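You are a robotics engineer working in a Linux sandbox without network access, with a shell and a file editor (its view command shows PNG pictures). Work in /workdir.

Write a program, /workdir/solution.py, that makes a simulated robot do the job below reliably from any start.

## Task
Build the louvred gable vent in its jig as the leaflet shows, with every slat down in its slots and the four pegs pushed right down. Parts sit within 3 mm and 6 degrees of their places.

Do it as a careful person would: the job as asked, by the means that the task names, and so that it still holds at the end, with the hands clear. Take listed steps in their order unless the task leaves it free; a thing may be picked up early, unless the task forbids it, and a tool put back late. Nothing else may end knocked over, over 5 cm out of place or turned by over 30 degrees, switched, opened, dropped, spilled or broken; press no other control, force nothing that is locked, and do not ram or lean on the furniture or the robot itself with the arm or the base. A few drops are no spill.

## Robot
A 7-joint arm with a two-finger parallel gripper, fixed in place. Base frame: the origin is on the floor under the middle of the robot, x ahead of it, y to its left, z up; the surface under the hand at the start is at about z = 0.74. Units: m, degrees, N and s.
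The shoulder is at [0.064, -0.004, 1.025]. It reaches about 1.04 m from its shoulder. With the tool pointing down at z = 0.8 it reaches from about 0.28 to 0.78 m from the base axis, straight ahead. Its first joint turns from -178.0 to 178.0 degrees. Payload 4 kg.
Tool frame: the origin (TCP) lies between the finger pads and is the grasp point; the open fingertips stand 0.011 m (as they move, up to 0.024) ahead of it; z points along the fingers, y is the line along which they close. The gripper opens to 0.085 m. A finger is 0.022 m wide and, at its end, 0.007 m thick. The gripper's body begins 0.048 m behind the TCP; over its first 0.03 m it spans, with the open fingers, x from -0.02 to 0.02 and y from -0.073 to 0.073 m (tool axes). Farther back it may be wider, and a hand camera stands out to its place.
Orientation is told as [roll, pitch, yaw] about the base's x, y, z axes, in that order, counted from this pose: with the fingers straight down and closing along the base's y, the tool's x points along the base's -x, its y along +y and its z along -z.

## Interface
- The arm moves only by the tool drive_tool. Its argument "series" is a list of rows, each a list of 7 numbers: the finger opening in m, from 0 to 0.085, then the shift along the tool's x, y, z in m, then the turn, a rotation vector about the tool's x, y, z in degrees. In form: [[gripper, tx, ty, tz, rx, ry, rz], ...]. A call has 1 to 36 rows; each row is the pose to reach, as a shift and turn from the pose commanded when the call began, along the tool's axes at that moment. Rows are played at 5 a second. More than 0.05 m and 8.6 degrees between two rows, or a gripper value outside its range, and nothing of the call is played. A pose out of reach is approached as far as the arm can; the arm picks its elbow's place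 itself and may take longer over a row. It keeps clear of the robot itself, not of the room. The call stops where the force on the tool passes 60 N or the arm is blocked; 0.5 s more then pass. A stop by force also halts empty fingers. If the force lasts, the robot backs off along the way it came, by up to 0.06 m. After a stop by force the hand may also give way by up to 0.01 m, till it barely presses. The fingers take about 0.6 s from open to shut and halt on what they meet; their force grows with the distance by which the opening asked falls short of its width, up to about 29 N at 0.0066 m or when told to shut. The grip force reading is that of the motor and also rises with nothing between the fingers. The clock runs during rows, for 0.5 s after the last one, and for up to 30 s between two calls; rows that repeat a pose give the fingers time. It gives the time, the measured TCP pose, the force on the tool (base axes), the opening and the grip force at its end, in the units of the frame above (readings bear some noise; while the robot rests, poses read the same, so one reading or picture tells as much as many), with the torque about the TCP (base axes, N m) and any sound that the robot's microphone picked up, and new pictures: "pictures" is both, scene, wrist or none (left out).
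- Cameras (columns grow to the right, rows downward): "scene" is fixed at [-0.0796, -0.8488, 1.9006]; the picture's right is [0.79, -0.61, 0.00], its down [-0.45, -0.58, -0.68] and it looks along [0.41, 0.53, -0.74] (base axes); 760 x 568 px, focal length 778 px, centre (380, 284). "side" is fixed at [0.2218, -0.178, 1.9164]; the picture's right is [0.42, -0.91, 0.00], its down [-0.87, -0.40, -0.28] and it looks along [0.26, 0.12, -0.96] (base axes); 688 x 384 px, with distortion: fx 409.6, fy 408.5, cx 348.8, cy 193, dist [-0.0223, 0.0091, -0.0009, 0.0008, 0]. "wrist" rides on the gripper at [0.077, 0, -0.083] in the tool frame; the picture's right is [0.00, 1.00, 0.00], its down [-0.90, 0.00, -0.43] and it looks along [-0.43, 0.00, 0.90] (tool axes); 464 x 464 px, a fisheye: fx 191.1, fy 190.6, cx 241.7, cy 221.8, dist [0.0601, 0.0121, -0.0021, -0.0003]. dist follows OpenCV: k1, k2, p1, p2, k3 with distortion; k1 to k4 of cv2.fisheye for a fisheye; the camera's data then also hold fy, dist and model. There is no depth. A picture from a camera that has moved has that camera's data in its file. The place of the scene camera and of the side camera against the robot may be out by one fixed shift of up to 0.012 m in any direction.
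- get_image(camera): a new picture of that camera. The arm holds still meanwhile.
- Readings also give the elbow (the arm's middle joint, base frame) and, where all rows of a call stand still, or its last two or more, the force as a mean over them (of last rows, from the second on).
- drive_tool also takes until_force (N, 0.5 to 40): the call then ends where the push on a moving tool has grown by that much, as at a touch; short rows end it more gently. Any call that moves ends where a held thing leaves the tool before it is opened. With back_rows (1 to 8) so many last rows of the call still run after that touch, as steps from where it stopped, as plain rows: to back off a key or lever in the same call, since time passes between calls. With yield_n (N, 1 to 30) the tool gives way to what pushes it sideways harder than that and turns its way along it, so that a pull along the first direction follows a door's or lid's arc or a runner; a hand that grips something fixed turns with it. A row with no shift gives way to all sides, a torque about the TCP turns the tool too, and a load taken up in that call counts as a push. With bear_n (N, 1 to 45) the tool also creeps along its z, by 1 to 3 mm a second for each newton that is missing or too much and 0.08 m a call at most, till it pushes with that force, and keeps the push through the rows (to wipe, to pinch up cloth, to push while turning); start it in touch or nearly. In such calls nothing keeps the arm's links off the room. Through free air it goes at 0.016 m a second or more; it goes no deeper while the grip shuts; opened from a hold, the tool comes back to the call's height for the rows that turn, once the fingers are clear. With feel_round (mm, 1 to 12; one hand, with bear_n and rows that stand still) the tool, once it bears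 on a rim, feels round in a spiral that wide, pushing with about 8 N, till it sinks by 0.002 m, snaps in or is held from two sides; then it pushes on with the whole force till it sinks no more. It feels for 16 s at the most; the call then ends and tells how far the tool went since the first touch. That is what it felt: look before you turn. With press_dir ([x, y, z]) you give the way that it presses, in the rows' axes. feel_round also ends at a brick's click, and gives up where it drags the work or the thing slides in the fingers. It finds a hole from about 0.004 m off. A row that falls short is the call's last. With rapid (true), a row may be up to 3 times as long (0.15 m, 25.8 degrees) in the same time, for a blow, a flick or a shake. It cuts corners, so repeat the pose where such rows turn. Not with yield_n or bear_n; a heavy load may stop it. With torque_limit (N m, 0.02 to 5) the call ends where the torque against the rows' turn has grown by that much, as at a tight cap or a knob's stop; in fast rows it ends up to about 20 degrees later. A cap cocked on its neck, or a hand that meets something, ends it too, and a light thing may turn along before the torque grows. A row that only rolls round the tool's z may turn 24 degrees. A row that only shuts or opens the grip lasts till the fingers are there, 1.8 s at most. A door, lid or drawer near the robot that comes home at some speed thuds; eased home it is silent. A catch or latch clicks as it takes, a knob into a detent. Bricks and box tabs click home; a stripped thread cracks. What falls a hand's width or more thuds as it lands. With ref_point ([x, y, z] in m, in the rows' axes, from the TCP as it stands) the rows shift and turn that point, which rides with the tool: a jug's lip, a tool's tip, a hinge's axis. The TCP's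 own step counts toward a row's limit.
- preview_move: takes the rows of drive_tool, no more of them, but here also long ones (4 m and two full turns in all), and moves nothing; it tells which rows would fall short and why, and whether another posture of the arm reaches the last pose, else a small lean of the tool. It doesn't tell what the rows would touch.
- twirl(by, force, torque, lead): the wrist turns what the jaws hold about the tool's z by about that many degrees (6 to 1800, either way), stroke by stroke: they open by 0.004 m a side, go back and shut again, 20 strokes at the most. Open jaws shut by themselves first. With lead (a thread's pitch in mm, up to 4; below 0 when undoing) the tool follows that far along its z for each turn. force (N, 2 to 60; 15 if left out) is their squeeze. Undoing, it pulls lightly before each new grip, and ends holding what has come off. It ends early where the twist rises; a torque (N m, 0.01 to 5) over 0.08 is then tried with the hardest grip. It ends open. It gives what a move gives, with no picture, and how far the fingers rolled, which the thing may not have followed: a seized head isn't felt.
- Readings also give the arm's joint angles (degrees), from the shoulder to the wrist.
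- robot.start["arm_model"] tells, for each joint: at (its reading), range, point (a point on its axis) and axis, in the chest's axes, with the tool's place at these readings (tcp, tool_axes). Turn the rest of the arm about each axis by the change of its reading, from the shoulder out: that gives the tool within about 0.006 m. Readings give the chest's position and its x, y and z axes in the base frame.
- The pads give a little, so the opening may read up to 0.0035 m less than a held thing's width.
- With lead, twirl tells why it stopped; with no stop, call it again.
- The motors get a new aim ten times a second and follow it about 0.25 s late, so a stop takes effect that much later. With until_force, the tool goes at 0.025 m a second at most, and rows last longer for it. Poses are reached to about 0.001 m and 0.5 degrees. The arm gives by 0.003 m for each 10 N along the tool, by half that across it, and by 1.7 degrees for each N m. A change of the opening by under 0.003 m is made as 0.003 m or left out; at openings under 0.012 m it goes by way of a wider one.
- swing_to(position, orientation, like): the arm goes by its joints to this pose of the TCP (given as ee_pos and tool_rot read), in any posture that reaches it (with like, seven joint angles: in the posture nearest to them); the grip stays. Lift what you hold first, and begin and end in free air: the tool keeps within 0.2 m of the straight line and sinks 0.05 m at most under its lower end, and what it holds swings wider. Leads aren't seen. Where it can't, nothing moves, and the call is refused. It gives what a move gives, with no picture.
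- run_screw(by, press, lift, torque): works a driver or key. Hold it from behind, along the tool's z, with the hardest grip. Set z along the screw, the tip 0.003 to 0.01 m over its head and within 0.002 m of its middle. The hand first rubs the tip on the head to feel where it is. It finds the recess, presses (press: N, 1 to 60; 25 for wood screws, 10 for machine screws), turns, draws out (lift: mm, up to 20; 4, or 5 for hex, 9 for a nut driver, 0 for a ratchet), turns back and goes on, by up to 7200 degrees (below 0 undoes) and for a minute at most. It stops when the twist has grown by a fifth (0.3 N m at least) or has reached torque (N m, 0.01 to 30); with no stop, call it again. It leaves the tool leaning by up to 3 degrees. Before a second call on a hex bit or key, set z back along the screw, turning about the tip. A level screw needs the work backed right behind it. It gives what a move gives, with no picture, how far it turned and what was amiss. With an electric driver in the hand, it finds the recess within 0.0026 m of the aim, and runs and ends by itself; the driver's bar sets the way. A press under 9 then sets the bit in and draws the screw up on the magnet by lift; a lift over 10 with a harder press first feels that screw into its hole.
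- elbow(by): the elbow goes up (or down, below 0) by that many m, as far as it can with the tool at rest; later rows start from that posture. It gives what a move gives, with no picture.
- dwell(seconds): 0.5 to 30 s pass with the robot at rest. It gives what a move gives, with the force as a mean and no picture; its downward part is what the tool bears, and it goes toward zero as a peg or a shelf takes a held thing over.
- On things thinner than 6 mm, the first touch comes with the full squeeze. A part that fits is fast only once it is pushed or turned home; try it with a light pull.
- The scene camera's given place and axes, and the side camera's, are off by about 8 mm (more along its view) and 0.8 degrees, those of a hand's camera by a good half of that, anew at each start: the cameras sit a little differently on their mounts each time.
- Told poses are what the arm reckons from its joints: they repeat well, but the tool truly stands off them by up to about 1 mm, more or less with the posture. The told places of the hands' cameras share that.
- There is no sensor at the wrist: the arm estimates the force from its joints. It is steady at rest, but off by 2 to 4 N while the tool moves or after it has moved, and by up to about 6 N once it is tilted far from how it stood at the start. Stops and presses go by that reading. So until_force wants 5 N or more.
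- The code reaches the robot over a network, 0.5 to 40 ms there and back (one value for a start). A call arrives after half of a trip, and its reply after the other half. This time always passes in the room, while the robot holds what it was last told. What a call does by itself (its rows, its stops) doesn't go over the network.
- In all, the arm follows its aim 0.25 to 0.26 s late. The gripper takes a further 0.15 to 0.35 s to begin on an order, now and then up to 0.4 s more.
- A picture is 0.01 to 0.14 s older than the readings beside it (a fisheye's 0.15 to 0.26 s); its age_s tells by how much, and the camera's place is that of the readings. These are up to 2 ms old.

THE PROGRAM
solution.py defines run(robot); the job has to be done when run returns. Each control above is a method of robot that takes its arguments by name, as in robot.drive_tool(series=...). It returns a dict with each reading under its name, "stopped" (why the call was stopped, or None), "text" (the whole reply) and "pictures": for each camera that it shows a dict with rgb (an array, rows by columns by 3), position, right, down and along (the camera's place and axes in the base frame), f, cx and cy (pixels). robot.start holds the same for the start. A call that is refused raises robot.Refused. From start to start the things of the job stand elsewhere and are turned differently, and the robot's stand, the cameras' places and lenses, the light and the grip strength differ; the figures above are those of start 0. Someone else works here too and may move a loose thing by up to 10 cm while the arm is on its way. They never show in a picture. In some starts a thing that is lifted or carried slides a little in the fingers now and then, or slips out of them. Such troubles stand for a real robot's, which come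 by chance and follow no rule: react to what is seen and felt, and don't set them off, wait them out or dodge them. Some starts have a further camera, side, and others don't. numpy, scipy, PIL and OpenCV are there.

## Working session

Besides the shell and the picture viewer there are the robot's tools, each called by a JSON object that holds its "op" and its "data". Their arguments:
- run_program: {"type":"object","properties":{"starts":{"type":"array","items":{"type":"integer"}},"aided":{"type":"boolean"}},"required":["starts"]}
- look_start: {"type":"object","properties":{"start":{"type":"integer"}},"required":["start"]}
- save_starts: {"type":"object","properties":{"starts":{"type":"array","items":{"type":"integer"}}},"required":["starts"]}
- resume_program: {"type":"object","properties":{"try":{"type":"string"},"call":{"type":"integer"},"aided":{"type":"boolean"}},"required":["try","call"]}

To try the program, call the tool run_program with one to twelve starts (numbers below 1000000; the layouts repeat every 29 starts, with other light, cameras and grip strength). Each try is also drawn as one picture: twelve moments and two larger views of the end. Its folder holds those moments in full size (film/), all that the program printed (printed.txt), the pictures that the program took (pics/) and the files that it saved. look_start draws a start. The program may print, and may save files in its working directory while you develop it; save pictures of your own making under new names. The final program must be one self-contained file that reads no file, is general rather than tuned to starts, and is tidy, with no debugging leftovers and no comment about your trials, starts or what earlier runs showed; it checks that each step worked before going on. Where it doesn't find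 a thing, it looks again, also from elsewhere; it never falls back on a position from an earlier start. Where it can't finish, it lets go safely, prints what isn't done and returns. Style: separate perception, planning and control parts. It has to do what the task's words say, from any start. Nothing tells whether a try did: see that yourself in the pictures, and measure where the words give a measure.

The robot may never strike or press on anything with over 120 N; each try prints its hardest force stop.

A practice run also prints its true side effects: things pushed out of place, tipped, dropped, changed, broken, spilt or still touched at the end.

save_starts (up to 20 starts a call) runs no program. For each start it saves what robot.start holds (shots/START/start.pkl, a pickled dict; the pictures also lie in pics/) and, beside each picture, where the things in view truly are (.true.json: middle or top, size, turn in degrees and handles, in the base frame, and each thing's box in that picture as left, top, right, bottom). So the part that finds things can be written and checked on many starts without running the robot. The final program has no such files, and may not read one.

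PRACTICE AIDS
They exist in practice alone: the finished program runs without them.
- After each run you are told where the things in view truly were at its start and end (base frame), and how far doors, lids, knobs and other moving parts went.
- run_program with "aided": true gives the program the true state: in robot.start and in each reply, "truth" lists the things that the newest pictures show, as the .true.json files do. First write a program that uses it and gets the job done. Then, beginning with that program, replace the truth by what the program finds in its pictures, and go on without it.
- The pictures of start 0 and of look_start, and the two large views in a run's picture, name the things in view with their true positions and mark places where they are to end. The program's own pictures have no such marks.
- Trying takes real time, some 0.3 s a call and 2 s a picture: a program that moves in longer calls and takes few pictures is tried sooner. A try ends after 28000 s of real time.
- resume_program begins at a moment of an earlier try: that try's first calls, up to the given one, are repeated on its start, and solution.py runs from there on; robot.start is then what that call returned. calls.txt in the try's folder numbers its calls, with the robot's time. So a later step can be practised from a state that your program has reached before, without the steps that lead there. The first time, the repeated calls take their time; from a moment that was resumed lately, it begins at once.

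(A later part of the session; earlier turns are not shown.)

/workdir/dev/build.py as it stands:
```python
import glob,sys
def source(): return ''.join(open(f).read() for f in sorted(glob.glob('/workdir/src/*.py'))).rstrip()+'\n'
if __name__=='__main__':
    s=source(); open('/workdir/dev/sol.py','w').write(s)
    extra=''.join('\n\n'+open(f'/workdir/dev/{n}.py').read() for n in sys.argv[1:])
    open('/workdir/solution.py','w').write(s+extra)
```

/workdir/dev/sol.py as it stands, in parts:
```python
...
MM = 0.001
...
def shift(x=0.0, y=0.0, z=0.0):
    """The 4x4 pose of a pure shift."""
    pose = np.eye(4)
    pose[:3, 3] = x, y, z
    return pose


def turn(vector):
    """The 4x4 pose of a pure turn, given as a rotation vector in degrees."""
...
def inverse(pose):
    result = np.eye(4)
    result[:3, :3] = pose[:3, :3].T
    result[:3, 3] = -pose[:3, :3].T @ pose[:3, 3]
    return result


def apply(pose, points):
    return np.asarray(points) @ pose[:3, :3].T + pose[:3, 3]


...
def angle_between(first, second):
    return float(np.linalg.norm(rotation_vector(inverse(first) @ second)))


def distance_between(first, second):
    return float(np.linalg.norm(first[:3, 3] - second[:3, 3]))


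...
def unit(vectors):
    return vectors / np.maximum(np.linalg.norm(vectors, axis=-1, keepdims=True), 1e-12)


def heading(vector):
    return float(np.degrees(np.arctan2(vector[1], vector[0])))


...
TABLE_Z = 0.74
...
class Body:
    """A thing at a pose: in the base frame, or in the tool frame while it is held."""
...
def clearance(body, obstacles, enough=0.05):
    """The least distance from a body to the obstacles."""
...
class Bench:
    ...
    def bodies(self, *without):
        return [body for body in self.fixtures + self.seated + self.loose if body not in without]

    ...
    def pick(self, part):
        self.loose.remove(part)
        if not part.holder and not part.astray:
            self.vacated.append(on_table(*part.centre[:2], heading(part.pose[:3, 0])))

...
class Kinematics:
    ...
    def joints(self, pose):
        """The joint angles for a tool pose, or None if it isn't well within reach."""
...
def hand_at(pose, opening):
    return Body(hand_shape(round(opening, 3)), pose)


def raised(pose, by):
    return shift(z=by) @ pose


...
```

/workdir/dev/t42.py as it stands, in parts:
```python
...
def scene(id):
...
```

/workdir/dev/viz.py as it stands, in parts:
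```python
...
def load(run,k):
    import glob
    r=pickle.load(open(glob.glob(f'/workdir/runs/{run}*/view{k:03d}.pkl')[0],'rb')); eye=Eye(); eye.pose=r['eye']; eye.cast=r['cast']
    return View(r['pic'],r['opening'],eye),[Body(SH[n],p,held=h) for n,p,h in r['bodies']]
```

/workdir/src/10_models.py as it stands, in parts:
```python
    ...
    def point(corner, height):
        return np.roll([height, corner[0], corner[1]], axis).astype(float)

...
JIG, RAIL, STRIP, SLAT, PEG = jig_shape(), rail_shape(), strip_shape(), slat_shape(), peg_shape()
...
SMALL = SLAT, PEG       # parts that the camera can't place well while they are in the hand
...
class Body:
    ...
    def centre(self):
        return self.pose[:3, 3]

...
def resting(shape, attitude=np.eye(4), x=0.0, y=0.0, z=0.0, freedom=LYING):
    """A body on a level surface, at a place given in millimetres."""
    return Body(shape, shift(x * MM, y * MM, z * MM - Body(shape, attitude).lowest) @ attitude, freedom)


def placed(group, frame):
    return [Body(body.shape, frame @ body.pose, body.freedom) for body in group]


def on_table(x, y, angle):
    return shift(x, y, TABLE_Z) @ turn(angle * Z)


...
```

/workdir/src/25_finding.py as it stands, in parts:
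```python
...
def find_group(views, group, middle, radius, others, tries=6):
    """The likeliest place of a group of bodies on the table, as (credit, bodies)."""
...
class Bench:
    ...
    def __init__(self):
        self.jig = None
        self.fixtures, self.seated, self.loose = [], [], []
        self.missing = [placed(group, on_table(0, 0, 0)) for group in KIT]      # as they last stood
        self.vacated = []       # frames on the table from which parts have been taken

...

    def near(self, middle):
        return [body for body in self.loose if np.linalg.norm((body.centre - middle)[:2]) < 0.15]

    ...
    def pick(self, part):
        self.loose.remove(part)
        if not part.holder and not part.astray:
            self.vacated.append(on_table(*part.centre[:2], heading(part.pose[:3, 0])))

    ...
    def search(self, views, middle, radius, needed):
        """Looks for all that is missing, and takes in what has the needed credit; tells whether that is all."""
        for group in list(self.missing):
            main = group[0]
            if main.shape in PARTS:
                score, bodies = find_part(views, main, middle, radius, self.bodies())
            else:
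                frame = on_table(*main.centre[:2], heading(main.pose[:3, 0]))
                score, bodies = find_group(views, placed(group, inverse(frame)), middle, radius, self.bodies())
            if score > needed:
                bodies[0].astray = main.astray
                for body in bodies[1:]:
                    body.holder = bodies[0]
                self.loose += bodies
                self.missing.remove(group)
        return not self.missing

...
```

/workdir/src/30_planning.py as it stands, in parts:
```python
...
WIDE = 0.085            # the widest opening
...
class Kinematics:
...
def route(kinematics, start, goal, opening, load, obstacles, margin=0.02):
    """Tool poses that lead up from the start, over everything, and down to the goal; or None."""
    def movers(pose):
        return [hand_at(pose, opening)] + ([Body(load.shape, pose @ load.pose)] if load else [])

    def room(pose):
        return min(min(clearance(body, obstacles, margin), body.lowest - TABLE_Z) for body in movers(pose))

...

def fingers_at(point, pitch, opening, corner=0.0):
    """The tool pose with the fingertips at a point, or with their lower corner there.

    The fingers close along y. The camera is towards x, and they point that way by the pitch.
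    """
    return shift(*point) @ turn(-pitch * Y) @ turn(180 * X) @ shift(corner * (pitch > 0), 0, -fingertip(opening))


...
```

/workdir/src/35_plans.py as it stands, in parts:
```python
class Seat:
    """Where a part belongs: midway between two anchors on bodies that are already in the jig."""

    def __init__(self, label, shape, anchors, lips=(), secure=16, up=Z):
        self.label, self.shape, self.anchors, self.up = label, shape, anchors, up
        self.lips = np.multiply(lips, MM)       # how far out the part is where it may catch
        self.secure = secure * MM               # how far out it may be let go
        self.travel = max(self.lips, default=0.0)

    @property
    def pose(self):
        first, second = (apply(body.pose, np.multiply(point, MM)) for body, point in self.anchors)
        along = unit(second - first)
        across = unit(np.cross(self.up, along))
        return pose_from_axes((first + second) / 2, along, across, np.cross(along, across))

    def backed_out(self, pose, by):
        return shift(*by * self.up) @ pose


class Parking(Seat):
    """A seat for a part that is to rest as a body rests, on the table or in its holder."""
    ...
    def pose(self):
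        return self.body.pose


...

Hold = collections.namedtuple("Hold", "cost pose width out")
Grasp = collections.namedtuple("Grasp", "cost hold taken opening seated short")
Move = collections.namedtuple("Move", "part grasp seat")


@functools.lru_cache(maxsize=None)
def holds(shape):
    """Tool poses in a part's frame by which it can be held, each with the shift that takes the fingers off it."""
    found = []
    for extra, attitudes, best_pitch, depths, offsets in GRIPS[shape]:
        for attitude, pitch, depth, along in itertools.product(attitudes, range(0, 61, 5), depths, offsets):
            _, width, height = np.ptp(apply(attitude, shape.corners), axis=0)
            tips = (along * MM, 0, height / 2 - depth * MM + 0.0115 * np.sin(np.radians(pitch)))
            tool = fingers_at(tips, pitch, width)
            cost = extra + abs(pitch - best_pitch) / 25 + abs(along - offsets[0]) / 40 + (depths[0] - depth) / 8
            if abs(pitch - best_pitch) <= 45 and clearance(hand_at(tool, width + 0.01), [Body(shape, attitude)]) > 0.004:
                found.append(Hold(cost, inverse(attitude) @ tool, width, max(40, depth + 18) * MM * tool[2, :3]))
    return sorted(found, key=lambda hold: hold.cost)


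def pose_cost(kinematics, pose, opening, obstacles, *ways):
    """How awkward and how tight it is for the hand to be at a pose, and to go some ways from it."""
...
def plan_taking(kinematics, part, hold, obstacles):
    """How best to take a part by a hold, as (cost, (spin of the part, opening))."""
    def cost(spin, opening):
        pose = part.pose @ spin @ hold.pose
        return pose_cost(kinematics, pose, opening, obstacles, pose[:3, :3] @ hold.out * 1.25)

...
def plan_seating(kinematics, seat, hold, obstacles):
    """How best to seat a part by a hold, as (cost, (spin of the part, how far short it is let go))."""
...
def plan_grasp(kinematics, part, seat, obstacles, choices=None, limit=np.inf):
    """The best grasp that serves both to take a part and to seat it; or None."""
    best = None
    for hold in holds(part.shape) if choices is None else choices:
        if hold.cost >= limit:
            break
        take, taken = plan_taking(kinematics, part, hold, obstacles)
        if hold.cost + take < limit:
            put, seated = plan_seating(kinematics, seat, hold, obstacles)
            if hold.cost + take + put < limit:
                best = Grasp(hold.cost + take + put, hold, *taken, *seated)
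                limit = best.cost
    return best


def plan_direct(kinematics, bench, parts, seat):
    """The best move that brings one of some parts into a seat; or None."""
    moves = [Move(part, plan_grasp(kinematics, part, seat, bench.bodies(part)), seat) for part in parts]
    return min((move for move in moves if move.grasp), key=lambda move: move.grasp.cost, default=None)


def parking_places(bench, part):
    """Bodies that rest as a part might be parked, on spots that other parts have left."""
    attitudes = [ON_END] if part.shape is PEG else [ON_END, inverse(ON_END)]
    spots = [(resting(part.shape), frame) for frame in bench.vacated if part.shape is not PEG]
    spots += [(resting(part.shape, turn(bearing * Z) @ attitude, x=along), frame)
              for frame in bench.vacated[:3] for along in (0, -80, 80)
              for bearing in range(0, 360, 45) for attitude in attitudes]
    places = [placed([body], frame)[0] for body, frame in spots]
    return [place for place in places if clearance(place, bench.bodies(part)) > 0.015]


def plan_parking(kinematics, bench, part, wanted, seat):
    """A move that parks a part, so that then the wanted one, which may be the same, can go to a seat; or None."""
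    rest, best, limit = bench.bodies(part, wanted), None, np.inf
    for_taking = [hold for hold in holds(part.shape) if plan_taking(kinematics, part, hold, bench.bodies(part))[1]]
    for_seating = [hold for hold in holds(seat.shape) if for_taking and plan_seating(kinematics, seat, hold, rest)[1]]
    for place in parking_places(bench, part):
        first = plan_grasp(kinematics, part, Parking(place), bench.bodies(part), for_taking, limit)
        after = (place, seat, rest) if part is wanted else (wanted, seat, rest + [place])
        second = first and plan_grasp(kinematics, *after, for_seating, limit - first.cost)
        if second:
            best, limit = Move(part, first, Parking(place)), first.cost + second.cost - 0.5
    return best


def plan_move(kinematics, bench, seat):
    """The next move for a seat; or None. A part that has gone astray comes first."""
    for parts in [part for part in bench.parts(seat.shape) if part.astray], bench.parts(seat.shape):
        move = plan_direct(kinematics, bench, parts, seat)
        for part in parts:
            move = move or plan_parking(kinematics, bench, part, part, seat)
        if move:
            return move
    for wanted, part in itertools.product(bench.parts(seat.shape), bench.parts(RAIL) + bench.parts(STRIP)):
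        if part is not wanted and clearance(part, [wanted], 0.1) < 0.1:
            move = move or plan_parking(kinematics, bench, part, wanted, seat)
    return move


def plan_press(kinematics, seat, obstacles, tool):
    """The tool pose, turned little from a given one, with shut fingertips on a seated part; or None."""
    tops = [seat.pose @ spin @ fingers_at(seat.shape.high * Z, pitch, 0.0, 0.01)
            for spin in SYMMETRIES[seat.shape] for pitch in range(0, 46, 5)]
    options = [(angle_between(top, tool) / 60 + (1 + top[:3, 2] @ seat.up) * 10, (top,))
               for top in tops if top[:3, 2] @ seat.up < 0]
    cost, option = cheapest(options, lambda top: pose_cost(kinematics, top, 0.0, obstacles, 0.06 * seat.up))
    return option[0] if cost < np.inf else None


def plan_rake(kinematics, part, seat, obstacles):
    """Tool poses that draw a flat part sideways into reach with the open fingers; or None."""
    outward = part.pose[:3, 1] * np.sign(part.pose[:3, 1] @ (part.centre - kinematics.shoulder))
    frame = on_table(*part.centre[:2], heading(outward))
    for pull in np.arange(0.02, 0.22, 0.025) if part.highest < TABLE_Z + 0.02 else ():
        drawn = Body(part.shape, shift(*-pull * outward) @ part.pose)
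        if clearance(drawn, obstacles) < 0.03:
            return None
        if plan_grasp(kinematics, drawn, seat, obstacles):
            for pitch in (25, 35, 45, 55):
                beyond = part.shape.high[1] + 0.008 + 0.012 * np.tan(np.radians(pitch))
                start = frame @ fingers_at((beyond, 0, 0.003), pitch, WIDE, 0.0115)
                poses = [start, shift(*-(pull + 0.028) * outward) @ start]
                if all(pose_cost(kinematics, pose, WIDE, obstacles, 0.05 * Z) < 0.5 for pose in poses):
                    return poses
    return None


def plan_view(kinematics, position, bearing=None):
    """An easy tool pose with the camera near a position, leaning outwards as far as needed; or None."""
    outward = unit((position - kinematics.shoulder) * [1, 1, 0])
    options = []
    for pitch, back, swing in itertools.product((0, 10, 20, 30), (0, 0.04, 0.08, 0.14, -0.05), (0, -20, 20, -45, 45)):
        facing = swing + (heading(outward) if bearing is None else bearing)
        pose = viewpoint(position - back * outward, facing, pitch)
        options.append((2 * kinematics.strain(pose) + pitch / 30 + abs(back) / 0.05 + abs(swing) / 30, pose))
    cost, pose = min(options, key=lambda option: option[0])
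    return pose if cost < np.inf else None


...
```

View /workdir/v/a.png

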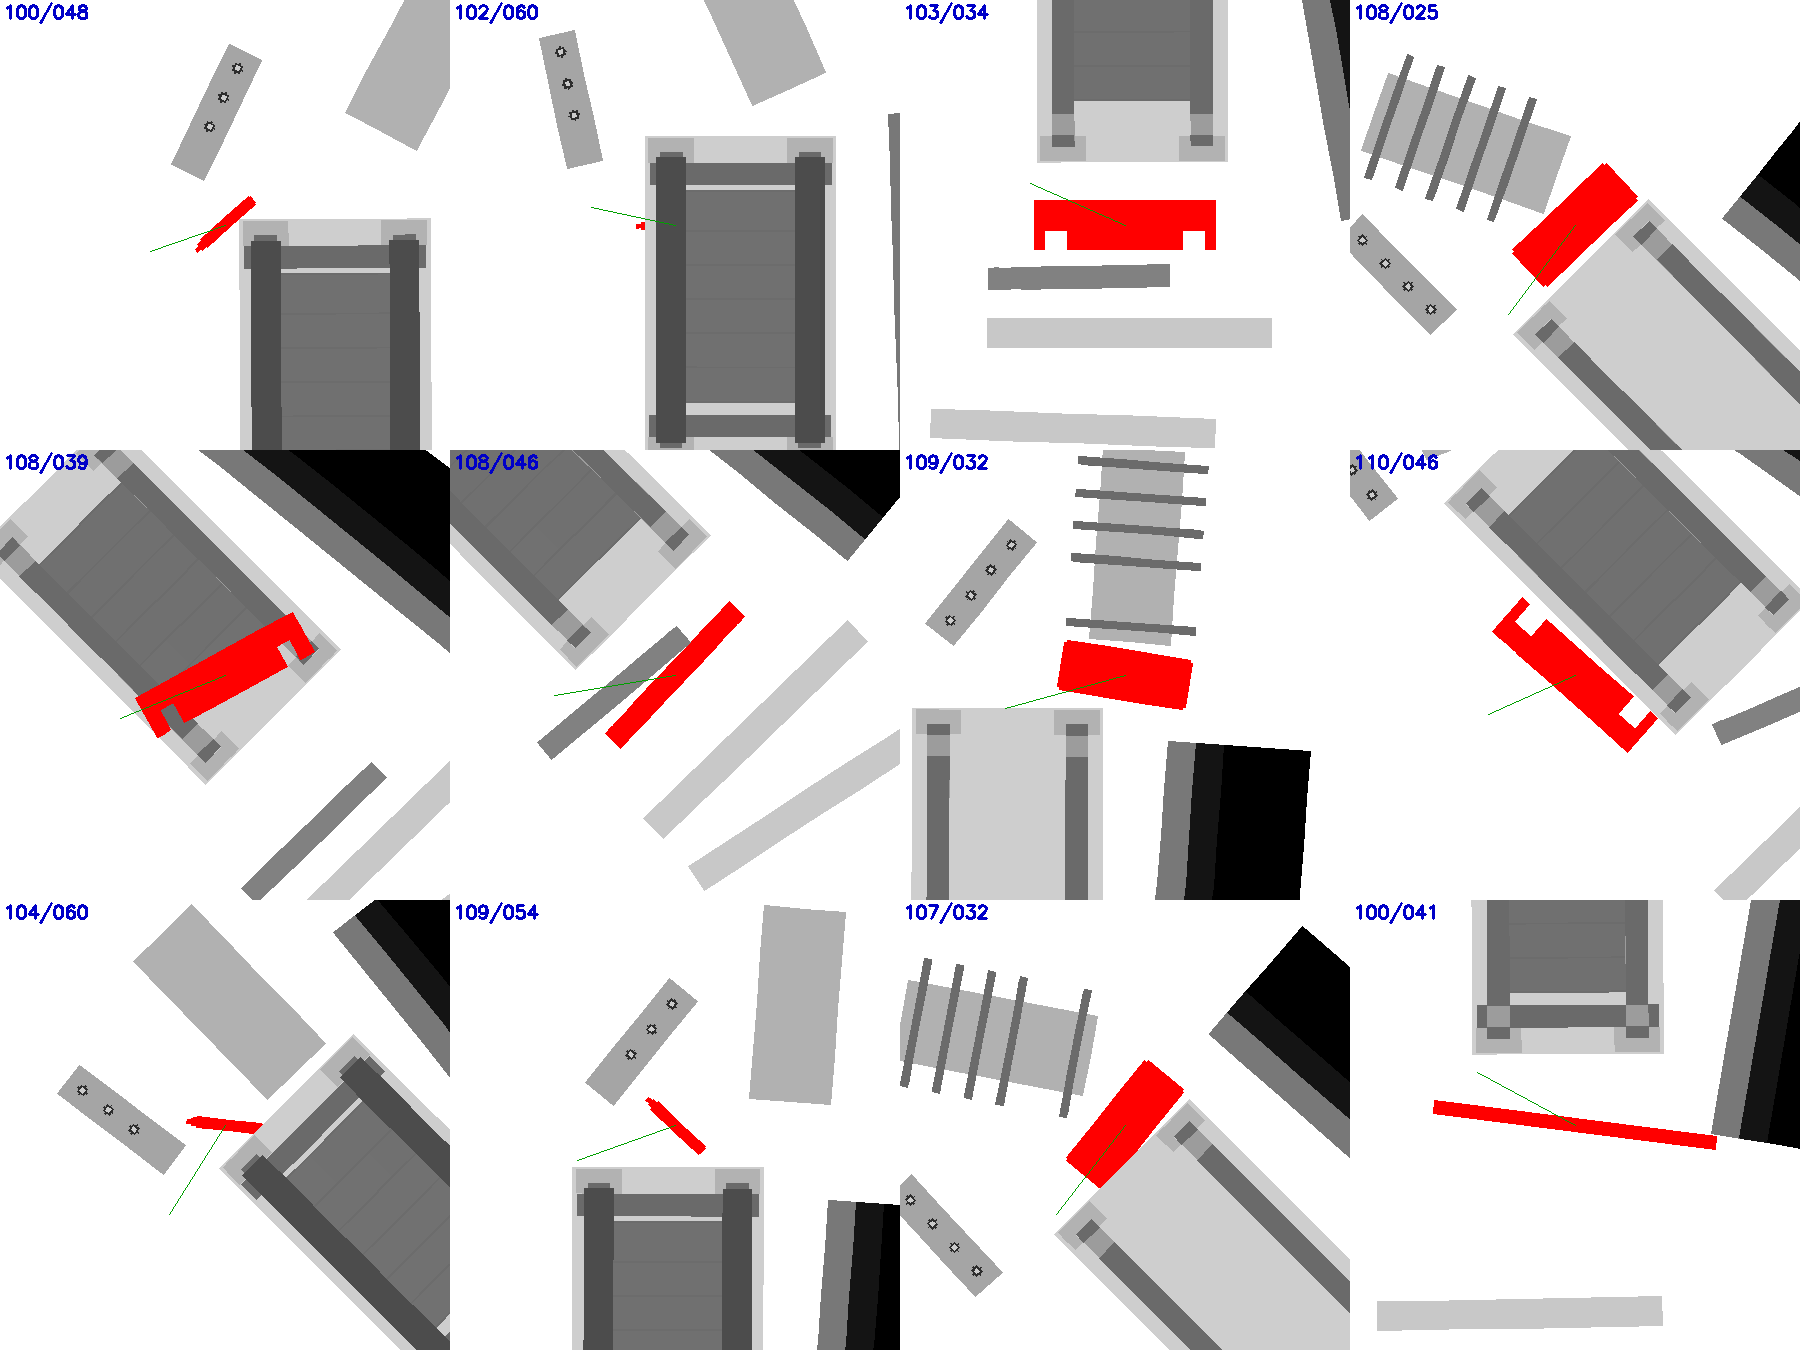

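```bash
cd /workdir/dev; python3 - <<'E'
p='/workdir/src/35_plans.py'; s=open(p).read()
s=s.replace("max(40, depth + 18)","max(40, depth + 24)").replace("pose[:3, :3] @ hold.out * 1.25","pose[:3, :3] @ hold.out")
open(p,'w').write(s)
E
python3 build.py; cat > t43.py <<'E'
from t42 import *
K,b,part,seat=scene(sys.argv[1]); m=plan_parking(K,b,part,part,seat); g=m.grasp
p=part.pose@g.taken@g.hold.pose; goal=m.seat.pose@g.seated@g.hold.pose; held=Body(part.shape,inverse(g.hold.pose),held=True); b.pick(part)
print(K.joints(p),K.joints(goal))
for h in (0.03,0.06,0.1,0.15,0.2): print(h,K.joints(raised(p,h)),K.joints(raised(goal,h)))
a,c=K.joints(raised(p,0.115)),K.joints(raised(goal,0.115))
for j in np.linspace(a,c,12):
    P=K.pose(j); print(P[:3,3],[(round(clearance(x,b.bodies()),3),round(x.lowest-TABLE_Z,3)) for x in (hand_at(P,0.03),Body(part.shape,P@held.pose))])
E
python3 t43.py 100/041; python3 t43.py 107/032
```

```text
[ -42.41   44.5     0.    116.54 -118.28   22.    150.08] [ -2.6   32.85   0.   124.05 104.7   45.52  27.59]
0.03 [ -42.41   40.25    0.    116.28 -107.5    20.24  138.53] [ -2.6   28.45   0.   122.81  99.16  44.35  35.41]
0.06 [-42.41  36.16   0.   115.59 -94.42  19.32 124.63] [ -2.6   24.35   0.   121.14  93.21  43.72  43.67]
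0.1 [-42.41  31.05   0.   114.01 -75.61  19.91 104.68] [ -2.6   19.43   0.   118.26  85.06  43.84  54.95]
0.15 [-42.41  25.34   0.   111.01 -55.59  23.57  83.18] [ -2.6   14.28   0.   113.7   75.34  45.5   68.58]
0.2 [-42.41  20.53   0.   106.94 -42.13  29.46  68.17] [ -2.6   10.29   0.   108.15  66.91  48.61  80.92]
[ 0.53 -0.29  0.89] [(0.05, 0.124), (0.05, 0.115)]
[ 0.53 -0.25  0.88] [(0.05, 0.116), (0.05, 0.094)]
[ 0.51 -0.21  0.88] [(0.046, 0.107), (0.014, 0.07)]
[ 0.49 -0.19  0.87] [(0.039, 0.101), (-0.008, 0.046)]
[ 0.47 -0.17  0.87] [(0.036, 0.098), (-0.007, 0.023)]
[ 0.45 -0.17  0.87] [(0.038, 0.1), (-0.006, 0.005)]
[ 0.44 -0.18  0.87] [(0.046, 0.107), (-0.007, -0.005)]
[ 0.44 -0.2   0.89] [(0.05, 0.121), (-0.011, -0.006)]
[ 0.45 -0.22  0.91] [(0.05, 0.144), (-0.011, 0.006)]
[ 0.47 -0.23  0.94] [(0.05, 0.176), (-0.007, 0.03)]
[ 0.5  -0.24  0.98] [(0.05, 0.216), (0.029, 0.066)]
[ 0.54 -0.23  1.03] [(0.05, 0.244), (0.05, 0.115)]
[  68.25   44.51    0.    119.32  127.28   23.15 -138.36] [ 16.01  57.87   0.    73.61 -14.99 101.76 -13.69]
0.03 [  68.25   40.07    0.    119.12  117.53   20.65 -127.85] [ 16.01  55.14   0.    73.19 -15.19 104.8  -14.53]
0.06 [  68.25   35.79    0.    118.48  104.71   18.87 -114.24] [ 16.01  52.58   0.    72.37 -15.45 108.06 -15.46]
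0.1 [ 68.25  30.41   0.   116.96  84.12  18.33 -92.55] None
0.15 [ 68.25  24.4    0.   114.    60.11  21.15 -67.09] None
0.2 [ 68.25  19.31   0.   109.96  43.86  26.84 -49.35] NoneTraceback (most recent call last):
  File "/workdir/dev/t43.py", line 7, in <module>
    for j in np.linspace(a,c,12):
             ~~~~~~~~~~~^^^^^^^^
    delta = np.subtract(stop, start, dtype=type(dt))
TypeError: unsupported operand type(s) for -: 'NoneType' and 'float'
```

```bash
cd /workdir/dev; python3 - <<'E'
p='/workdir/src/30_planning.py'; s=open(p).read()
a=s.index('    def room(pose):'); b=s.index('def fingers_at')
s=s[:a]+'''    def short_of(pose, height):
        return max(0.0, height - min(body.lowest for body in movers(pose)))

    def free(pose):
        return (kinematics.joints(pose) is not None
                and all(clearance(body, obstacles, 2 * margin) > margin for body in movers(pose)))

    def lifted(pose, height):
        """The joints for the pose lifted to a height, and drawn in towards the arm as far as that needs."""
        inward, rise = unit((kinematics.shoulder - pose[:3, 3]) * [1, 1, 0]), short_of(pose, height)
        for pull in np.arange(0, rise / 2 + 0.011, 0.005):
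            joints = kinematics.joints(shift(*pull * inward + rise * Z) @ pose)
            if joints is not None:
                return joints
        return None

    for height in TABLE_Z + np.array([0.115, 0.15, 0.19, 0.24, 0.3, 0.36, 0.1, 0.085, 0.07, 0.05]):
        first, last = lifted(start, height), lifted(goal, height)
        if first is None or last is None:
            continue
        count = 2 + int(np.max(np.abs(last - first) / [2.5, 2.5, 5, 4, 6, 6, 6]))
        poses = [kinematics.pose(joints) for joints in np.linspace(first, last, count)]
        poses = [raised(pose, short_of(pose, height - 0.02)) for pose in poses]
        if all(free(pose) for pose in poses):
            return [pose for pose in poses if min(distance_between(pose, end) + angle_between(pose, end) * MM
                                                  for end in (start, goal)) > 0.004] + [goal]
    return None


'''+s[b:]
open(p,'w').write(s)

p='/workdir/src/35_plans.py'; s=open(p).read()
s=s.replace('''Move = collections.namedtuple("Move", "part grasp seat")
''','''Move = collections.namedtuple("Move", "part grasp seat")
Push = collections.namedtuple("Push", "part cost opening start way")
''')
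s=s.replace('''            if hold.cost + take + put < limit:
                best = Grasp(hold.cost + take + put, hold, *taken, *seated)
                limit = best.cost
    return best
''','''            if hold.cost + take + put < limit and route(
                    kinematics, raised(part.pose @ taken[0] @ hold.pose, 0.03),
                    seat.backed_out(seat.pose @ seated[0] @ hold.pose, seat.travel + 0.025),
                    hold.width, Body(part.shape, inverse(hold.pose)), obstacles):
                best = Grasp(hold.cost + take + put, hold, *taken, *seated)
                limit = best.cost
    return best


def usable_holds(plan, kinematics, target, obstacles):
    """The holds for which there is a plan to take a part, or to seat one."""
    return [hold for hold in holds(target.shape) if plan(kinematics, target, hold, obstacles)[0] < np.inf]
''')
s=s.replace('''    for_taking = [hold for hold in holds(part.shape) if plan_taking(kinematics, part, hold, bench.bodies(part))[1]]
    for_seating = [hold for hold in holds(seat.shape) if for_taking and plan_seating(kinematics, seat, hold, rest)[1]]
''','''    for_taking = usable_holds(plan_taking, kinematics, part, bench.bodies(part))
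    for_seating = for_taking and usable_holds(plan_seating, kinematics, seat, rest)
''')
a=s.index('def plan_move'); b=s.index('def plan_press')
s=s[:a]+'''def plan_stroke(kinematics, part, way, obstacles):
    """The easiest push with the fingertips that shifts a part a way along the table; or None."""
    frame, pushes = shift(*part.centre[:2], part.lowest) @ turn(heading(-way) * Z), []
    breadth = np.ptp(apply(inverse(frame) @ part.pose, part.shape.corners)[:, 1])
    spread = float(np.clip(breadth - 0.03, 0, WIDE))
    stances = [(bearing, 0, opening) for bearing in (0, 180) for opening in (spread, 0)] + [(90, 0, 0), (-90, 0, 0)]
    if part.highest - part.lowest < 0.02:
        stances += [(bearing, pitch, spread) for bearing in (0, 180) for pitch in (25, 35, 45, 55)]
    for bearing, pitch, opening in stances:
        start = frame @ turn(bearing * Z) @ fingers_at((0, 0, 0.003), pitch, opening, 0.0115)
        while clearance(hand_at(start, opening), [part]) < 0.006:
            start = shift(*-0.002 * unit(way)) @ start
        cost = pose_cost(kinematics, start, opening, obstacles, 0.05 * Z, way, 0.8 * way, 0.55 * way)
        pushes.append(Push(part, cost + pitch / 50 + (opening < spread) + 20 * np.linalg.norm(way), opening, start, way))
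    return min((push for push in pushes if push.cost < np.inf), key=lambda push: push.cost, default=None)


def plan_push(kinematics, bench, part, seat):
    """A push that brings a lying part to where it can be taken for a seat, at once or by parking it; or None."""
    def handy(body):
        usable = usable_holds(plan_taking, kinematics, body, obstacles)
        return usable and (part.astray and clearance(body, obstacles) > 0.035
                           or plan_grasp(kinematics, body, seat, obstacles, usable))

    obstacles, pushes = bench.bodies(part), []
    along = unit(part.pose[:3, np.argmax(part.shape.size)] * [1, 1, 0])
    for direction in (along, -along, np.cross(Z, along), np.cross(along, Z)) if part.highest - part.lowest < 0.06 else ():
        reached = False
        for length in np.arange(0.02, 0.26, 0.02):
            moved = Body(part.shape, shift(*length * direction) @ part.pose)
            if clearance(moved, obstacles) < -0.002 or not bench.is_table(moved.centre):
                break
            before, reached = reached, handy(moved)
            if before and reached:
                pushes.append(plan_stroke(kinematics, part, (length + 0.005) * direction, obstacles))
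                break
    return min(filter(None, pushes), key=lambda push: push.cost, default=None)


def plans_for(kinematics, bench, seat):
    """Moves and pushes that lead towards filling a seat, or None for each that fails; the best first."""
    parts = bench.parts(seat.shape)
    for some in [part for part in parts if part.astray], [part for part in parts if not part.astray]:
        yield plan_direct(kinematics, bench, some, seat)
        yield from (plan_parking(kinematics, bench, part, part, seat) for part in some)
    yield from (plan_push(kinematics, bench, part, seat) for part in parts)
    for wanted, part in itertools.product(parts, bench.parts(RAIL) + bench.parts(STRIP)):
        if part is not wanted and clearance(part, [wanted], 0.2) < 0.15:
            yield plan_parking(kinematics, bench, part, wanted, seat)


'''+s[b:]
a=s.index('def plan_rake'); b=s.index('def plan_view')
s=s[:a]+s[b:]
open(p,'w').write(s)

p='/workdir/src/25_finding.py'; s=open(p).read()
s=s.replace('''    def near(self, middle):''','''    def is_table(self, point):
        """Whether a point lies amid the places where things have stood, and so on the table."""
        corners = [apply(body.pose, body.shape.corners) for body in self.bodies() if not body.astray] + self.trodden
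        hull = cv2.convexHull(np.vstack(corners)[:, :2].astype(np.float32))
        return cv2.pointPolygonTest(hull, (float(point[0]), float(point[1])), False) >= 0

    def near(self, middle):''')
s=s.replace('''        self.vacated = []       # frames on the table from which parts have been taken''','''        self.vacated = []       # the parts that have been taken off the table, as they stood''')
s=s.replace("for body in self.bodies() if not body.astray] + self.trodden","for body in self.bodies() + self.vacated]")
s=s.replace("self.vacated.append(on_table(*part.centre[:2], heading(part.pose[:3, 0])))","self.vacated.append(Body(part.shape, part.pose))")
s=s.replace('''                frame = on_table(*main.centre[:2], heading(main.pose[:3, 0]))
                score, bodies = find_group(views, placed(group, inverse(frame)), middle, radius, self.bodies())''','''                score, bodies = find_group(views, placed(group, inverse(main.footing)), middle, radius, self.bodies())''')
open(p,'w').write(s)
p='/workdir/src/10_models.py'; s=open(p).read()
s=s.replace('''    @property
    def lowest(self):''','''    @property
    def footing(self):
        """The frame on the table under it."""
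        return on_table(*self.centre[:2], heading(self.pose[:3, 0]))

    @property
    def lowest(self):''')
open(p,'w').write(s)
p='/workdir/src/35_plans.py'; s=open(p).read()
s=s.replace('''    spots = [(resting(part.shape), frame) for frame in bench.vacated if part.shape is not PEG]
    spots += [(resting(part.shape, turn(bearing * Z) @ attitude, x=along), frame)
              for frame in bench.vacated[:3] for along in (0, -80, 80)
              for bearing in range(0, 360, 45) for attitude in attitudes]
    places = [placed([body], frame)[0] for body, frame in spots]
''','''    bodies = [resting(part.shape, turn(bearing * Z) @ attitude, x=along)
              for along in (0, -80, 80) for bearing in range(0, 360, 45) for attitude in attitudes]
    places = [place for spot in bench.vacated if part.shape is not PEG for place in placed([resting(part.shape)], spot.footing)]
    places += [place for spot in bench.vacated[:3] for place in placed(bodies, spot.footing)]
''')
open(p,'w').write(s)
E
python3 build.py
cat > t33.py <<'E'
# plans for the recorded falls
from t42 import *
def describe(K,b,m,seat):
    if isinstance(m,Push):
        p=m.start; m.part.pose=shift(*m.way*(1-0.007/np.linalg.norm(m.way)))@m.part.pose
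        v=plan_view(K,np.array([*p[:2,3],0.93]))
        return f'push c{m.cost:.1f} o{m.opening*1000:.0f} l{np.linalg.norm(m.way)*1000:.0f} lean{np.degrees(np.arccos(min(1,-p[2,2]))):.0f}'+('' if v is not None and route(K,v,raised(p,0.04),m.opening,None,b.bodies()) else ' A')
    part=m.part; g=m.grasp; p=part.pose@g.taken@g.hold.pose; goal=m.seat.pose@g.seated@g.hold.pose; f=''
    v=plan_view(K,np.array([*part.centre[:2],part.highest+0.17]),heading(p[:3,0])) if part.highest<TABLE_Z+0.14 else describe.at
    if v is None or clearance(hand_at(v,WIDE),b.bodies())<0.02 and part.highest<TABLE_Z+0.14: f+='V'
    elif route(K,v,shift(*p[:3,:3]@g.hold.out)@p,g.opening,None,b.bodies()) is None: f+='A'
    b.pick(part); describe.at=shift(*goal[:3,:3]@g.hold.out)@goal
    if m.seat is seat and seat.shape in SMALL:
        top=plan_press(K,seat,b.bodies(),goal)
        if top is None: f+='P'
        elif route(K,describe.at,seat.backed_out(top,0.05),0.0,None,b.bodies()) is None: f+='Q'
    if m.seat is not seat: b.loose.append(m.seat.body); m.seat.body.astray=True
    return f"{'seat' if m.seat is seat else 'park'} c{g.cost:.1f} w{g.hold.width*1000:.0f} lean{np.degrees(np.arccos(min(1,-p[2,2]))):.0f}/{np.degrees(np.arccos(min(1,-goal[2,2]))):.0f} s{g.short*1000:.0f} {f}"
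def one(f):
    r=pickle.load(open(f,'rb'))
    if r['found'] is None or r['found'][2,2]>0.99: return None
    K,b,part,seat=scene(r['id']); t0=time.process_time(); out=[]
    for o in b.parts(part.shape):
        if o is not part: b.pick(o)
    for _ in range(4):
        m=next(filter(None,plans_for(K,b,seat)),None)
        if not m: out.append('NONE'); break
        out.append(describe(K,b,m,seat))
        if out[-1].startswith('seat'): break
    P=r['found']; return f"{r['id']} {r['shape'][:5]:5s} z{(P[2,3]-TABLE_Z)*1000:3.0f} "+' | '.join(out)+f' {time.process_time()-t0:.0f}s'
if __name__=='__main__':
  cv2.setNumThreads(1)
  with Pool(2) as p:
    for l in p.imap(one,sorted(f for f in glob.glob('/workdir/dev/found/*.pkl') if not sys.argv[1:] or any(a in f for a in sys.argv[1:]))):
        if l: print(l,flush=True)
E
OMP_NUM_THREADS=1 timeout 570 python3 t33.py
```

```text
100/018 front z 12 park c3.3 w50 lean30/60 s0  | seat c1.0 w24 lean60/30 s0 A 8s
100/041 cover z 16 park c2.6 w15 lean35/55 s0  | seat c0.4 w32 lean75/15 s0  9s
100/048 peg   z  6 NONE 4s
101/018 front z 12 park c2.7 w50 lean40/50 s0  | seat c0.0 w24 lean70/20 s0  9s
101/046 rail  z 25 park c2.6 w50 lean13/70 s0  | seat c1.9 w24 lean75/15 s0  9s
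102/018 front z 12 park c5.1 w50 lean40/50 s0  | seat c0.0 w24 lean70/20 s0 A 23s
102/039 rail  z 12 park c2.0 w50 lean35/55 s0  | seat c1.9 w24 lean75/15 s0 A 10s
102/060 peg   z 18 NONE 4s
103/034 rail  z 24 park c2.8 w50 lean48/55 s0  | seat c2.2 w24 lean75/15 s0  11s
104/018 front z 18 park c3.4 w50 lean29/65 s0  | seat c0.0 w24 lean70/20 s0  6s
104/032 slat  z 55 seat c0.0 w8 lean35/45 s0  0s
104/060 peg   z 12 seat c7.2 w12 lean24/75 s42  2s
105/018 front z 12 park c3.1 w50 lean40/50 s0  | seat c0.0 w24 lean70/20 s0  7s
107/018 front z 12 park c3.2 w50 lean40/50 s0  | seat c0.0 w24 lean70/20 s0 A 8s
107/032 slat  z 10 seat c3.7 w56 lean11/45 s10  0s
107/046 rail  z 12 park c2.3 w50 lean40/50 s0  | seat c1.9 w24 lean75/15 s0 A 17s
108/025 slat  z  4 push c1.7 o26 l85 lean0 | seat c3.5 w56 lean0/45 s10  2s
108/039 rail  z 53 NONE 8s
108/060 peg   z 61 seat c0.5 w12 lean27/0 s10  0s
109/018 front z 12 park c3.6 w50 lean20/70 s0  | seat c1.9 w24 lean55/35 s0 A 9s
109/032 slat  z  4 push c0.9 o26 l45 lean0 | seat c4.7 w56 lean0/45 s10  4s
109/054 peg   z  6 seat c5.2 w12 lean15/75 s30  1s
110/018 front z 12 park c3.1 w50 lean35/55 s0  | seat c0.0 w24 lean70/20 s0  9s
110/039 rail  z 55 park c3.3 w50 lean42/65 s0  | seat c1.9 w24 lean75/15 s0  41s
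110/046 rail  z 12 NONE 21s
110/053 cover z 16 park c2.2 w15 lean40/50 s0  | seat c0.4 w32 lean75/15 s0  10s
110/060 peg   z 18 NONE 5s
```

```bash
cd /workdir/dev; cat > t44.py <<'E'
from t42 import *
def one(id):
    K,b,part,seat=scene(id)
    for o in b.parts(part.shape):
        if o is not part: b.pick(o)
    m=plan_parking(K,b,part,part,seat); g=m.grasp; goal=m.seat.pose@g.seated@g.hold.pose; a=shift(*goal[:3,:3]@g.hold.out)@goal
    b.pick(part); part=m.seat.body; b.loose.append(part); g=plan_direct(K,b,[part],seat).grasp; p=part.pose@g.taken@g.hold.pose; c=shift(*p[:3,:3]@g.hold.out)@p
    out=[id,K.joints(a).round(),K.joints(c).round()]
    for back in (0,0.04,0.08,0.12):
        A,C=a@shift(z=-back),c@shift(z=-back); out.append((K.joints(A) is not None,K.joints(C) is not None,route(K,A,C,g.opening,None,b.bodies()) is not None))
    for h in (0.17,0.25):
        v=plan_view(K,np.array([*part.centre[:2],part.highest+h]),heading(p[:3,0])); out.append((route(K,a,v,g.opening,None,b.bodies()) is not None,route(K,v,c,g.opening,None,b.bodies()) is not None))
    return ' '.join(map(str,out)).replace('True','1').replace('False','0')
with Pool(2) as p:
    for l in p.imap(one,'100/018 102/018 102/039 107/018 107/046 109/018 101/018 110/018 110/053 104/018'.split()): print(l)
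E
OMP_NUM_THREADS=1 python3 t44.py; cat > t45.py <<'E'
from t42 import *
import sol
K,b,part,seat=scene(sys.argv[1]); O=b.bodies(part)
along = unit(part.pose[:3, np.argmax(part.shape.size)] * [1, 1, 0])
for d in (along, -along, np.cross(Z, along), np.cross(along, Z)):
    r=[]
    for l in np.arange(0.02,0.2,0.02):
        m=Body(part.shape,shift(*l*d)@part.pose); r.append((round(clearance(m,O)*1000),int(b.is_table(m.centre)),len(usable_holds(plan_taking,K,m,O)),bool(plan_stroke(K,part,l*d,O))))
    print(d,r)
E
python3 t45.py 100/048;python3 t45.py 110/046
```

```text
100/018 [-32.  56.   0.  71. -20. 110. -19.] [ 14.  59.   0.  67.  20. 110.  19.] (1, 1, 0) (0, 0, 0) (0, 0, 0) (0, 0, 0) (0, 0) (0, 0)
102/018 [-38.  54.   0.  66.  -0. 110.  -0.] [11. 51.  0. 99. 38. 94. 19.] (1, 1, 0) (0, 1, 0) (0, 1, 0) (0, 1, 0) (0, 0) (1, 0)
102/039 [-63.  66.   0.  55. -18. 111. -18.] [-110.   59.    0.  126.  -64.   73.    4.] (1, 1, 0) (0, 1, 0) (0, 1, 0) (0, 1, 0) (0, 1) (0, 1)
107/018 [ 15.  54.   0.  66. -14. 108. -16.] [-34.  44.   0. 127. -55.  75.  -8.] (1, 1, 0) (0, 1, 0) (0, 1, 0) (0, 1, 0) (0, 0) (0, 1)
107/046 [ 36.  62.   0.  61.   5. 107.   6.] [-11.  67.   0.  79. -36. 102. -20.] (1, 1, 0) (0, 1, 0) (0, 0, 0) (0, 0, 0) (0, 0) (1, 1)
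109/018 [ 23.  59.   0.  77.  27. 110.  20.] [-24.  56.   0.  67. -14. 111. -14.] (1, 1, 0) (0, 0, 0) (0, 0, 0) (0, 0, 0) (0, 0) (0, 0)
101/018 [ -16.   22.    0.  141. -102.   44.  -22.] [ 65.  48.   0. 108.  65.  79.  23.] (1, 1, 1) (1, 1, 1) (1, 1, 1) (1, 1, 1) (1, 0) (1, 1)
110/018 [118.  22.   0. 141.  93.  52.  20.] [ 24.  46.   0. 117. -66.  76. -17.] (1, 1, 1) (1, 1, 1) (1, 1, 1) (1, 1, 1) (1, 0) (1, 1)
110/053 [116.  22.   0. 141.  92.  47.  22.] [ 25.  51.   0. 117. -70.  79. -12.] (1, 1, 1) (1, 1, 1) (1, 1, 1) (1, 1, 1) (1, 1) (1, 1)
104/018 [ -3.  40.   0. 126. -74.  68. -15.] [102.  43.   0. 138.  85.  70.  -1.] (1, 1, 1) (1, 1, 1) (1, 1, 1) (1, 1, 1) (1, 1) (1, 1)
[ 0.74  0.67 -0.  ] [(1, 1, 0, True), (1, 1, 5, True), (5, 1, 10, False), (18, 1, 16, False), (31, 1, 18, False), (21, 1, 17, False), (1, 1, 16, False), (-10, 1, 10, False), (-12, 1, 5, True)]
[-0.74 -0.67  0.  ] [(1, 1, 3, True), (12, 1, 7, False), (26, 1, 11, False), (41, 1, 15, False), (50, 0, 14, False), (50, 0, 12, False), (50, 0, 10, False), (50, 0, 9, False), (50, 0, 7, False)]
[-0.67  0.74  0.  ] [(21, 1, 11, False), (8, 1, 4, False), (-8, 1, 2, False), (-12, 1, 2, False), (-10, 0, 2, False), (7, 0, 3, False), (26, 0, 4, False), (44, 0, 6, False), (50, 0, 6, False)]
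[ 0.67 -0.74  0.  ] [(-6, 1, 0, True), (-6, 1, 0, False), (-6, 1, 0, False), (-6, 1, 0, False), (-6, 1, 0, False), (-6, 1, 0, False), (-6, 1, 0, False), (-6, 1, 0, False), (-6, 1, 0, False)]
[-0.75  0.67 -0.  ] [(3, 1, 0, True), (4, 1, 0, True), (5, 1, 0, True), (6, 1, 0, True), (7, 1, 0, True), (8, 1, 0, True), (10, 1, 0, True), (11, 1, 0, True), (-3, 1, 2, True)]
[ 0.75 -0.67  0.  ] [(0, 1, 0, True), (1, 1, 0, True), (0, 1, 0, True), (0, 1, 0, True), (0, 1, 4, True), (0, 1, 18, True), (0, 1, 32, True), (0, 1, 53, True), (-2, 1, 78, True)]
[-0.67 -0.75  0.  ] [(22, 1, 173, False), (41, 1, 219, False), (50, 1, 213, False), (50, 1, 204, False), (50, 0, 196, False), (50, 0, 186, False), (50, 0, 178, False), (50, 0, 170, False), (50, 0, 159, False)]
[ 0.67  0.75 -0.  ] [(-12, 1, 0, True), (-12, 1, 0, True), (-12, 1, 0, True), (-12, 1, 0, False), (-9, 1, 0, False), (-9, 1, 0, False), (-9, 1, 0, False), (-9, 1, 0, False), (-9, 1, 0, False)]
```

```bash
cd /workdir/dev; python3 - <<'E'
p='/workdir/src/35_plans.py'; s=open(p).read()
a=s.index('def plan_push'); b=s.index('def plans_for')
s=s[:a]+'''def plan_push(kinematics, bench, part, seat):
    """A push that brings a lying part to where it is easier to take for a seat; or None."""
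    def awkwardness(body):
        usable = usable_holds(plan_taking, kinematics, body, obstacles)
        grasp = plan_grasp(kinematics, body, seat, obstacles, usable)
        return grasp.cost if grasp else 8 + 20 / len(usable) if usable else np.inf

    obstacles, best, limit = bench.bodies(part), None, np.inf
    along, present = unit(part.pose[:3, np.argmax(part.shape.size)] * [1, 1, 0]), awkwardness(part)
    for direction in along, -along, np.cross(Z, along), np.cross(along, Z):
        costs = [present]
        for length in np.arange(0.02, 0.26, 0.02):
            moved = Body(part.shape, shift(*length * direction) @ part.pose)
            push = plan_stroke(kinematics, part, length * direction, obstacles)
            if not push or push.cost > limit or clearance(moved, obstacles) < -0.002 or not bench.is_table(moved.centre):
                break
            costs.append(awkwardness(moved))
            if max(costs[-2:]) < min(present, limit - push.cost):
                best, limit = push, push.cost + max(costs[-2:])
    return best


'''+s[b:]
s=s.replace('''    yield from (plan_push(kinematics, bench, part, seat) for part in parts)''','''    yield from (plan_push(kinematics, bench, part, seat) for part in parts if part.highest - part.lowest < 0.06)''')
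s=s.replace('''        if second:
            best, limit = Move(part, first, Parking(place)), first.cost + second.cost - 0.5
''','''        if second and route(kinematics, first.hold.clear_of(place.pose @ first.seated),
                            second.hold.clear_of(after[0].pose @ second.taken), second.opening, None, rest + [place]):
            best, limit = Move(part, first, Parking(place)), first.cost + second.cost - 0.5
''')
s=s.replace('''Hold = collections.namedtuple("Hold", "cost pose width out")
''','''
class Hold(collections.namedtuple("Hold", "cost pose width out")):
    """A tool pose in a part's frame by which it can be held, with the shift that takes the fingers off it."""

    def clear_of(self, pose):
        """The tool pose just off a part at a pose."""
        return pose @ self.pose @ shift(*self.out)


''')
s=s.replace('''    """Tool poses in a part's frame by which it can be held, each with the shift that takes the fingers off it."""''','''    """All holds of a shape, the best first."""''')
open(p,'w').write(s)
E
python3 build.py; OMP_NUM_THREADS=1 timeout 570 python3 t33.py
```

```text
100/018 front z 12 park c4.7 w50 lean35/55 s0  | seat c1.9 w24 lean75/15 s0  14s
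100/041 cover z 16 park c2.6 w15 lean35/55 s0  | seat c0.4 w32 lean75/15 s0  17s
100/048 peg   z  6 NONE 3s
101/018 front z 12 park c2.7 w50 lean40/50 s0  | seat c0.0 w24 lean70/20 s0  9s
101/046 rail  z 25 park c2.6 w50 lean13/70 s0  | seat c1.9 w24 lean75/15 s0  9s
102/018 front z 12 park c5.7 w50 lean50/40 s0  | seat c0.0 w24 lean70/20 s0  25s
102/039 rail  z 12 park c2.0 w50 lean35/55 s0  | seat c1.9 w24 lean75/15 s0  13s
102/060 peg   z 18 NONE 7s
103/034 rail  z 24 park c2.8 w50 lean48/55 s0  | seat c2.2 w24 lean75/15 s0  12s
104/018 front z 18 park c3.4 w50 lean29/65 s0  | seat c0.0 w24 lean70/20 s0  6s
104/032 slat  z 55 seat c0.0 w8 lean35/45 s0  0s
104/060 peg   z 12 seat c7.2 w12 lean24/75 s42  2s
105/018 front z 12 park c3.1 w50 lean40/50 s0  | seat c0.0 w24 lean70/20 s0  8s
107/018 front z 12 park c4.0 w50 lean45/45 s0  | seat c0.7 w24 lean75/15 s0  25s
107/032 slat  z 10 seat c3.7 w56 lean11/45 s10  0s
107/046 rail  z 12 park c2.3 w50 lean35/55 s0  | seat c1.9 w24 lean75/15 s0  24s
108/025 slat  z  4 push c2.4 o26 l120 lean0 | seat c3.0 w56 lean0/45 s10  8s
108/039 rail  z 53 NONE 8s
108/060 peg   z 61 seat c0.5 w12 lean27/0 s10  0s
109/018 front z 12 park c5.0 w50 lean30/60 s0  | seat c4.0 w24 lean50/40 s0  12s
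109/032 slat  z  4 push c1.2 o26 l60 lean0 | seat c4.1 w56 lean15/47 s10  10s
109/054 peg   z  6 seat c5.2 w12 lean15/75 s30  1s
110/018 front z 12 park c3.1 w50 lean35/55 s0  | seat c0.0 w24 lean70/20 s0  13s
110/039 rail  z 55 park c3.3 w50 lean42/65 s0  | seat c1.9 w24 lean75/15 s0  41s
110/046 rail  z 12 push c2.7 o20 l120 lean0 | park c3.2 w50 lean35/55 s0  | seat c1.9 w24 lean75/15 s0  40s
110/053 cover z 16 park c2.2 w15 lean40/50 s0  | seat c0.4 w32 lean75/15 s0  16s
110/060 peg   z 18 NONE 8s
```

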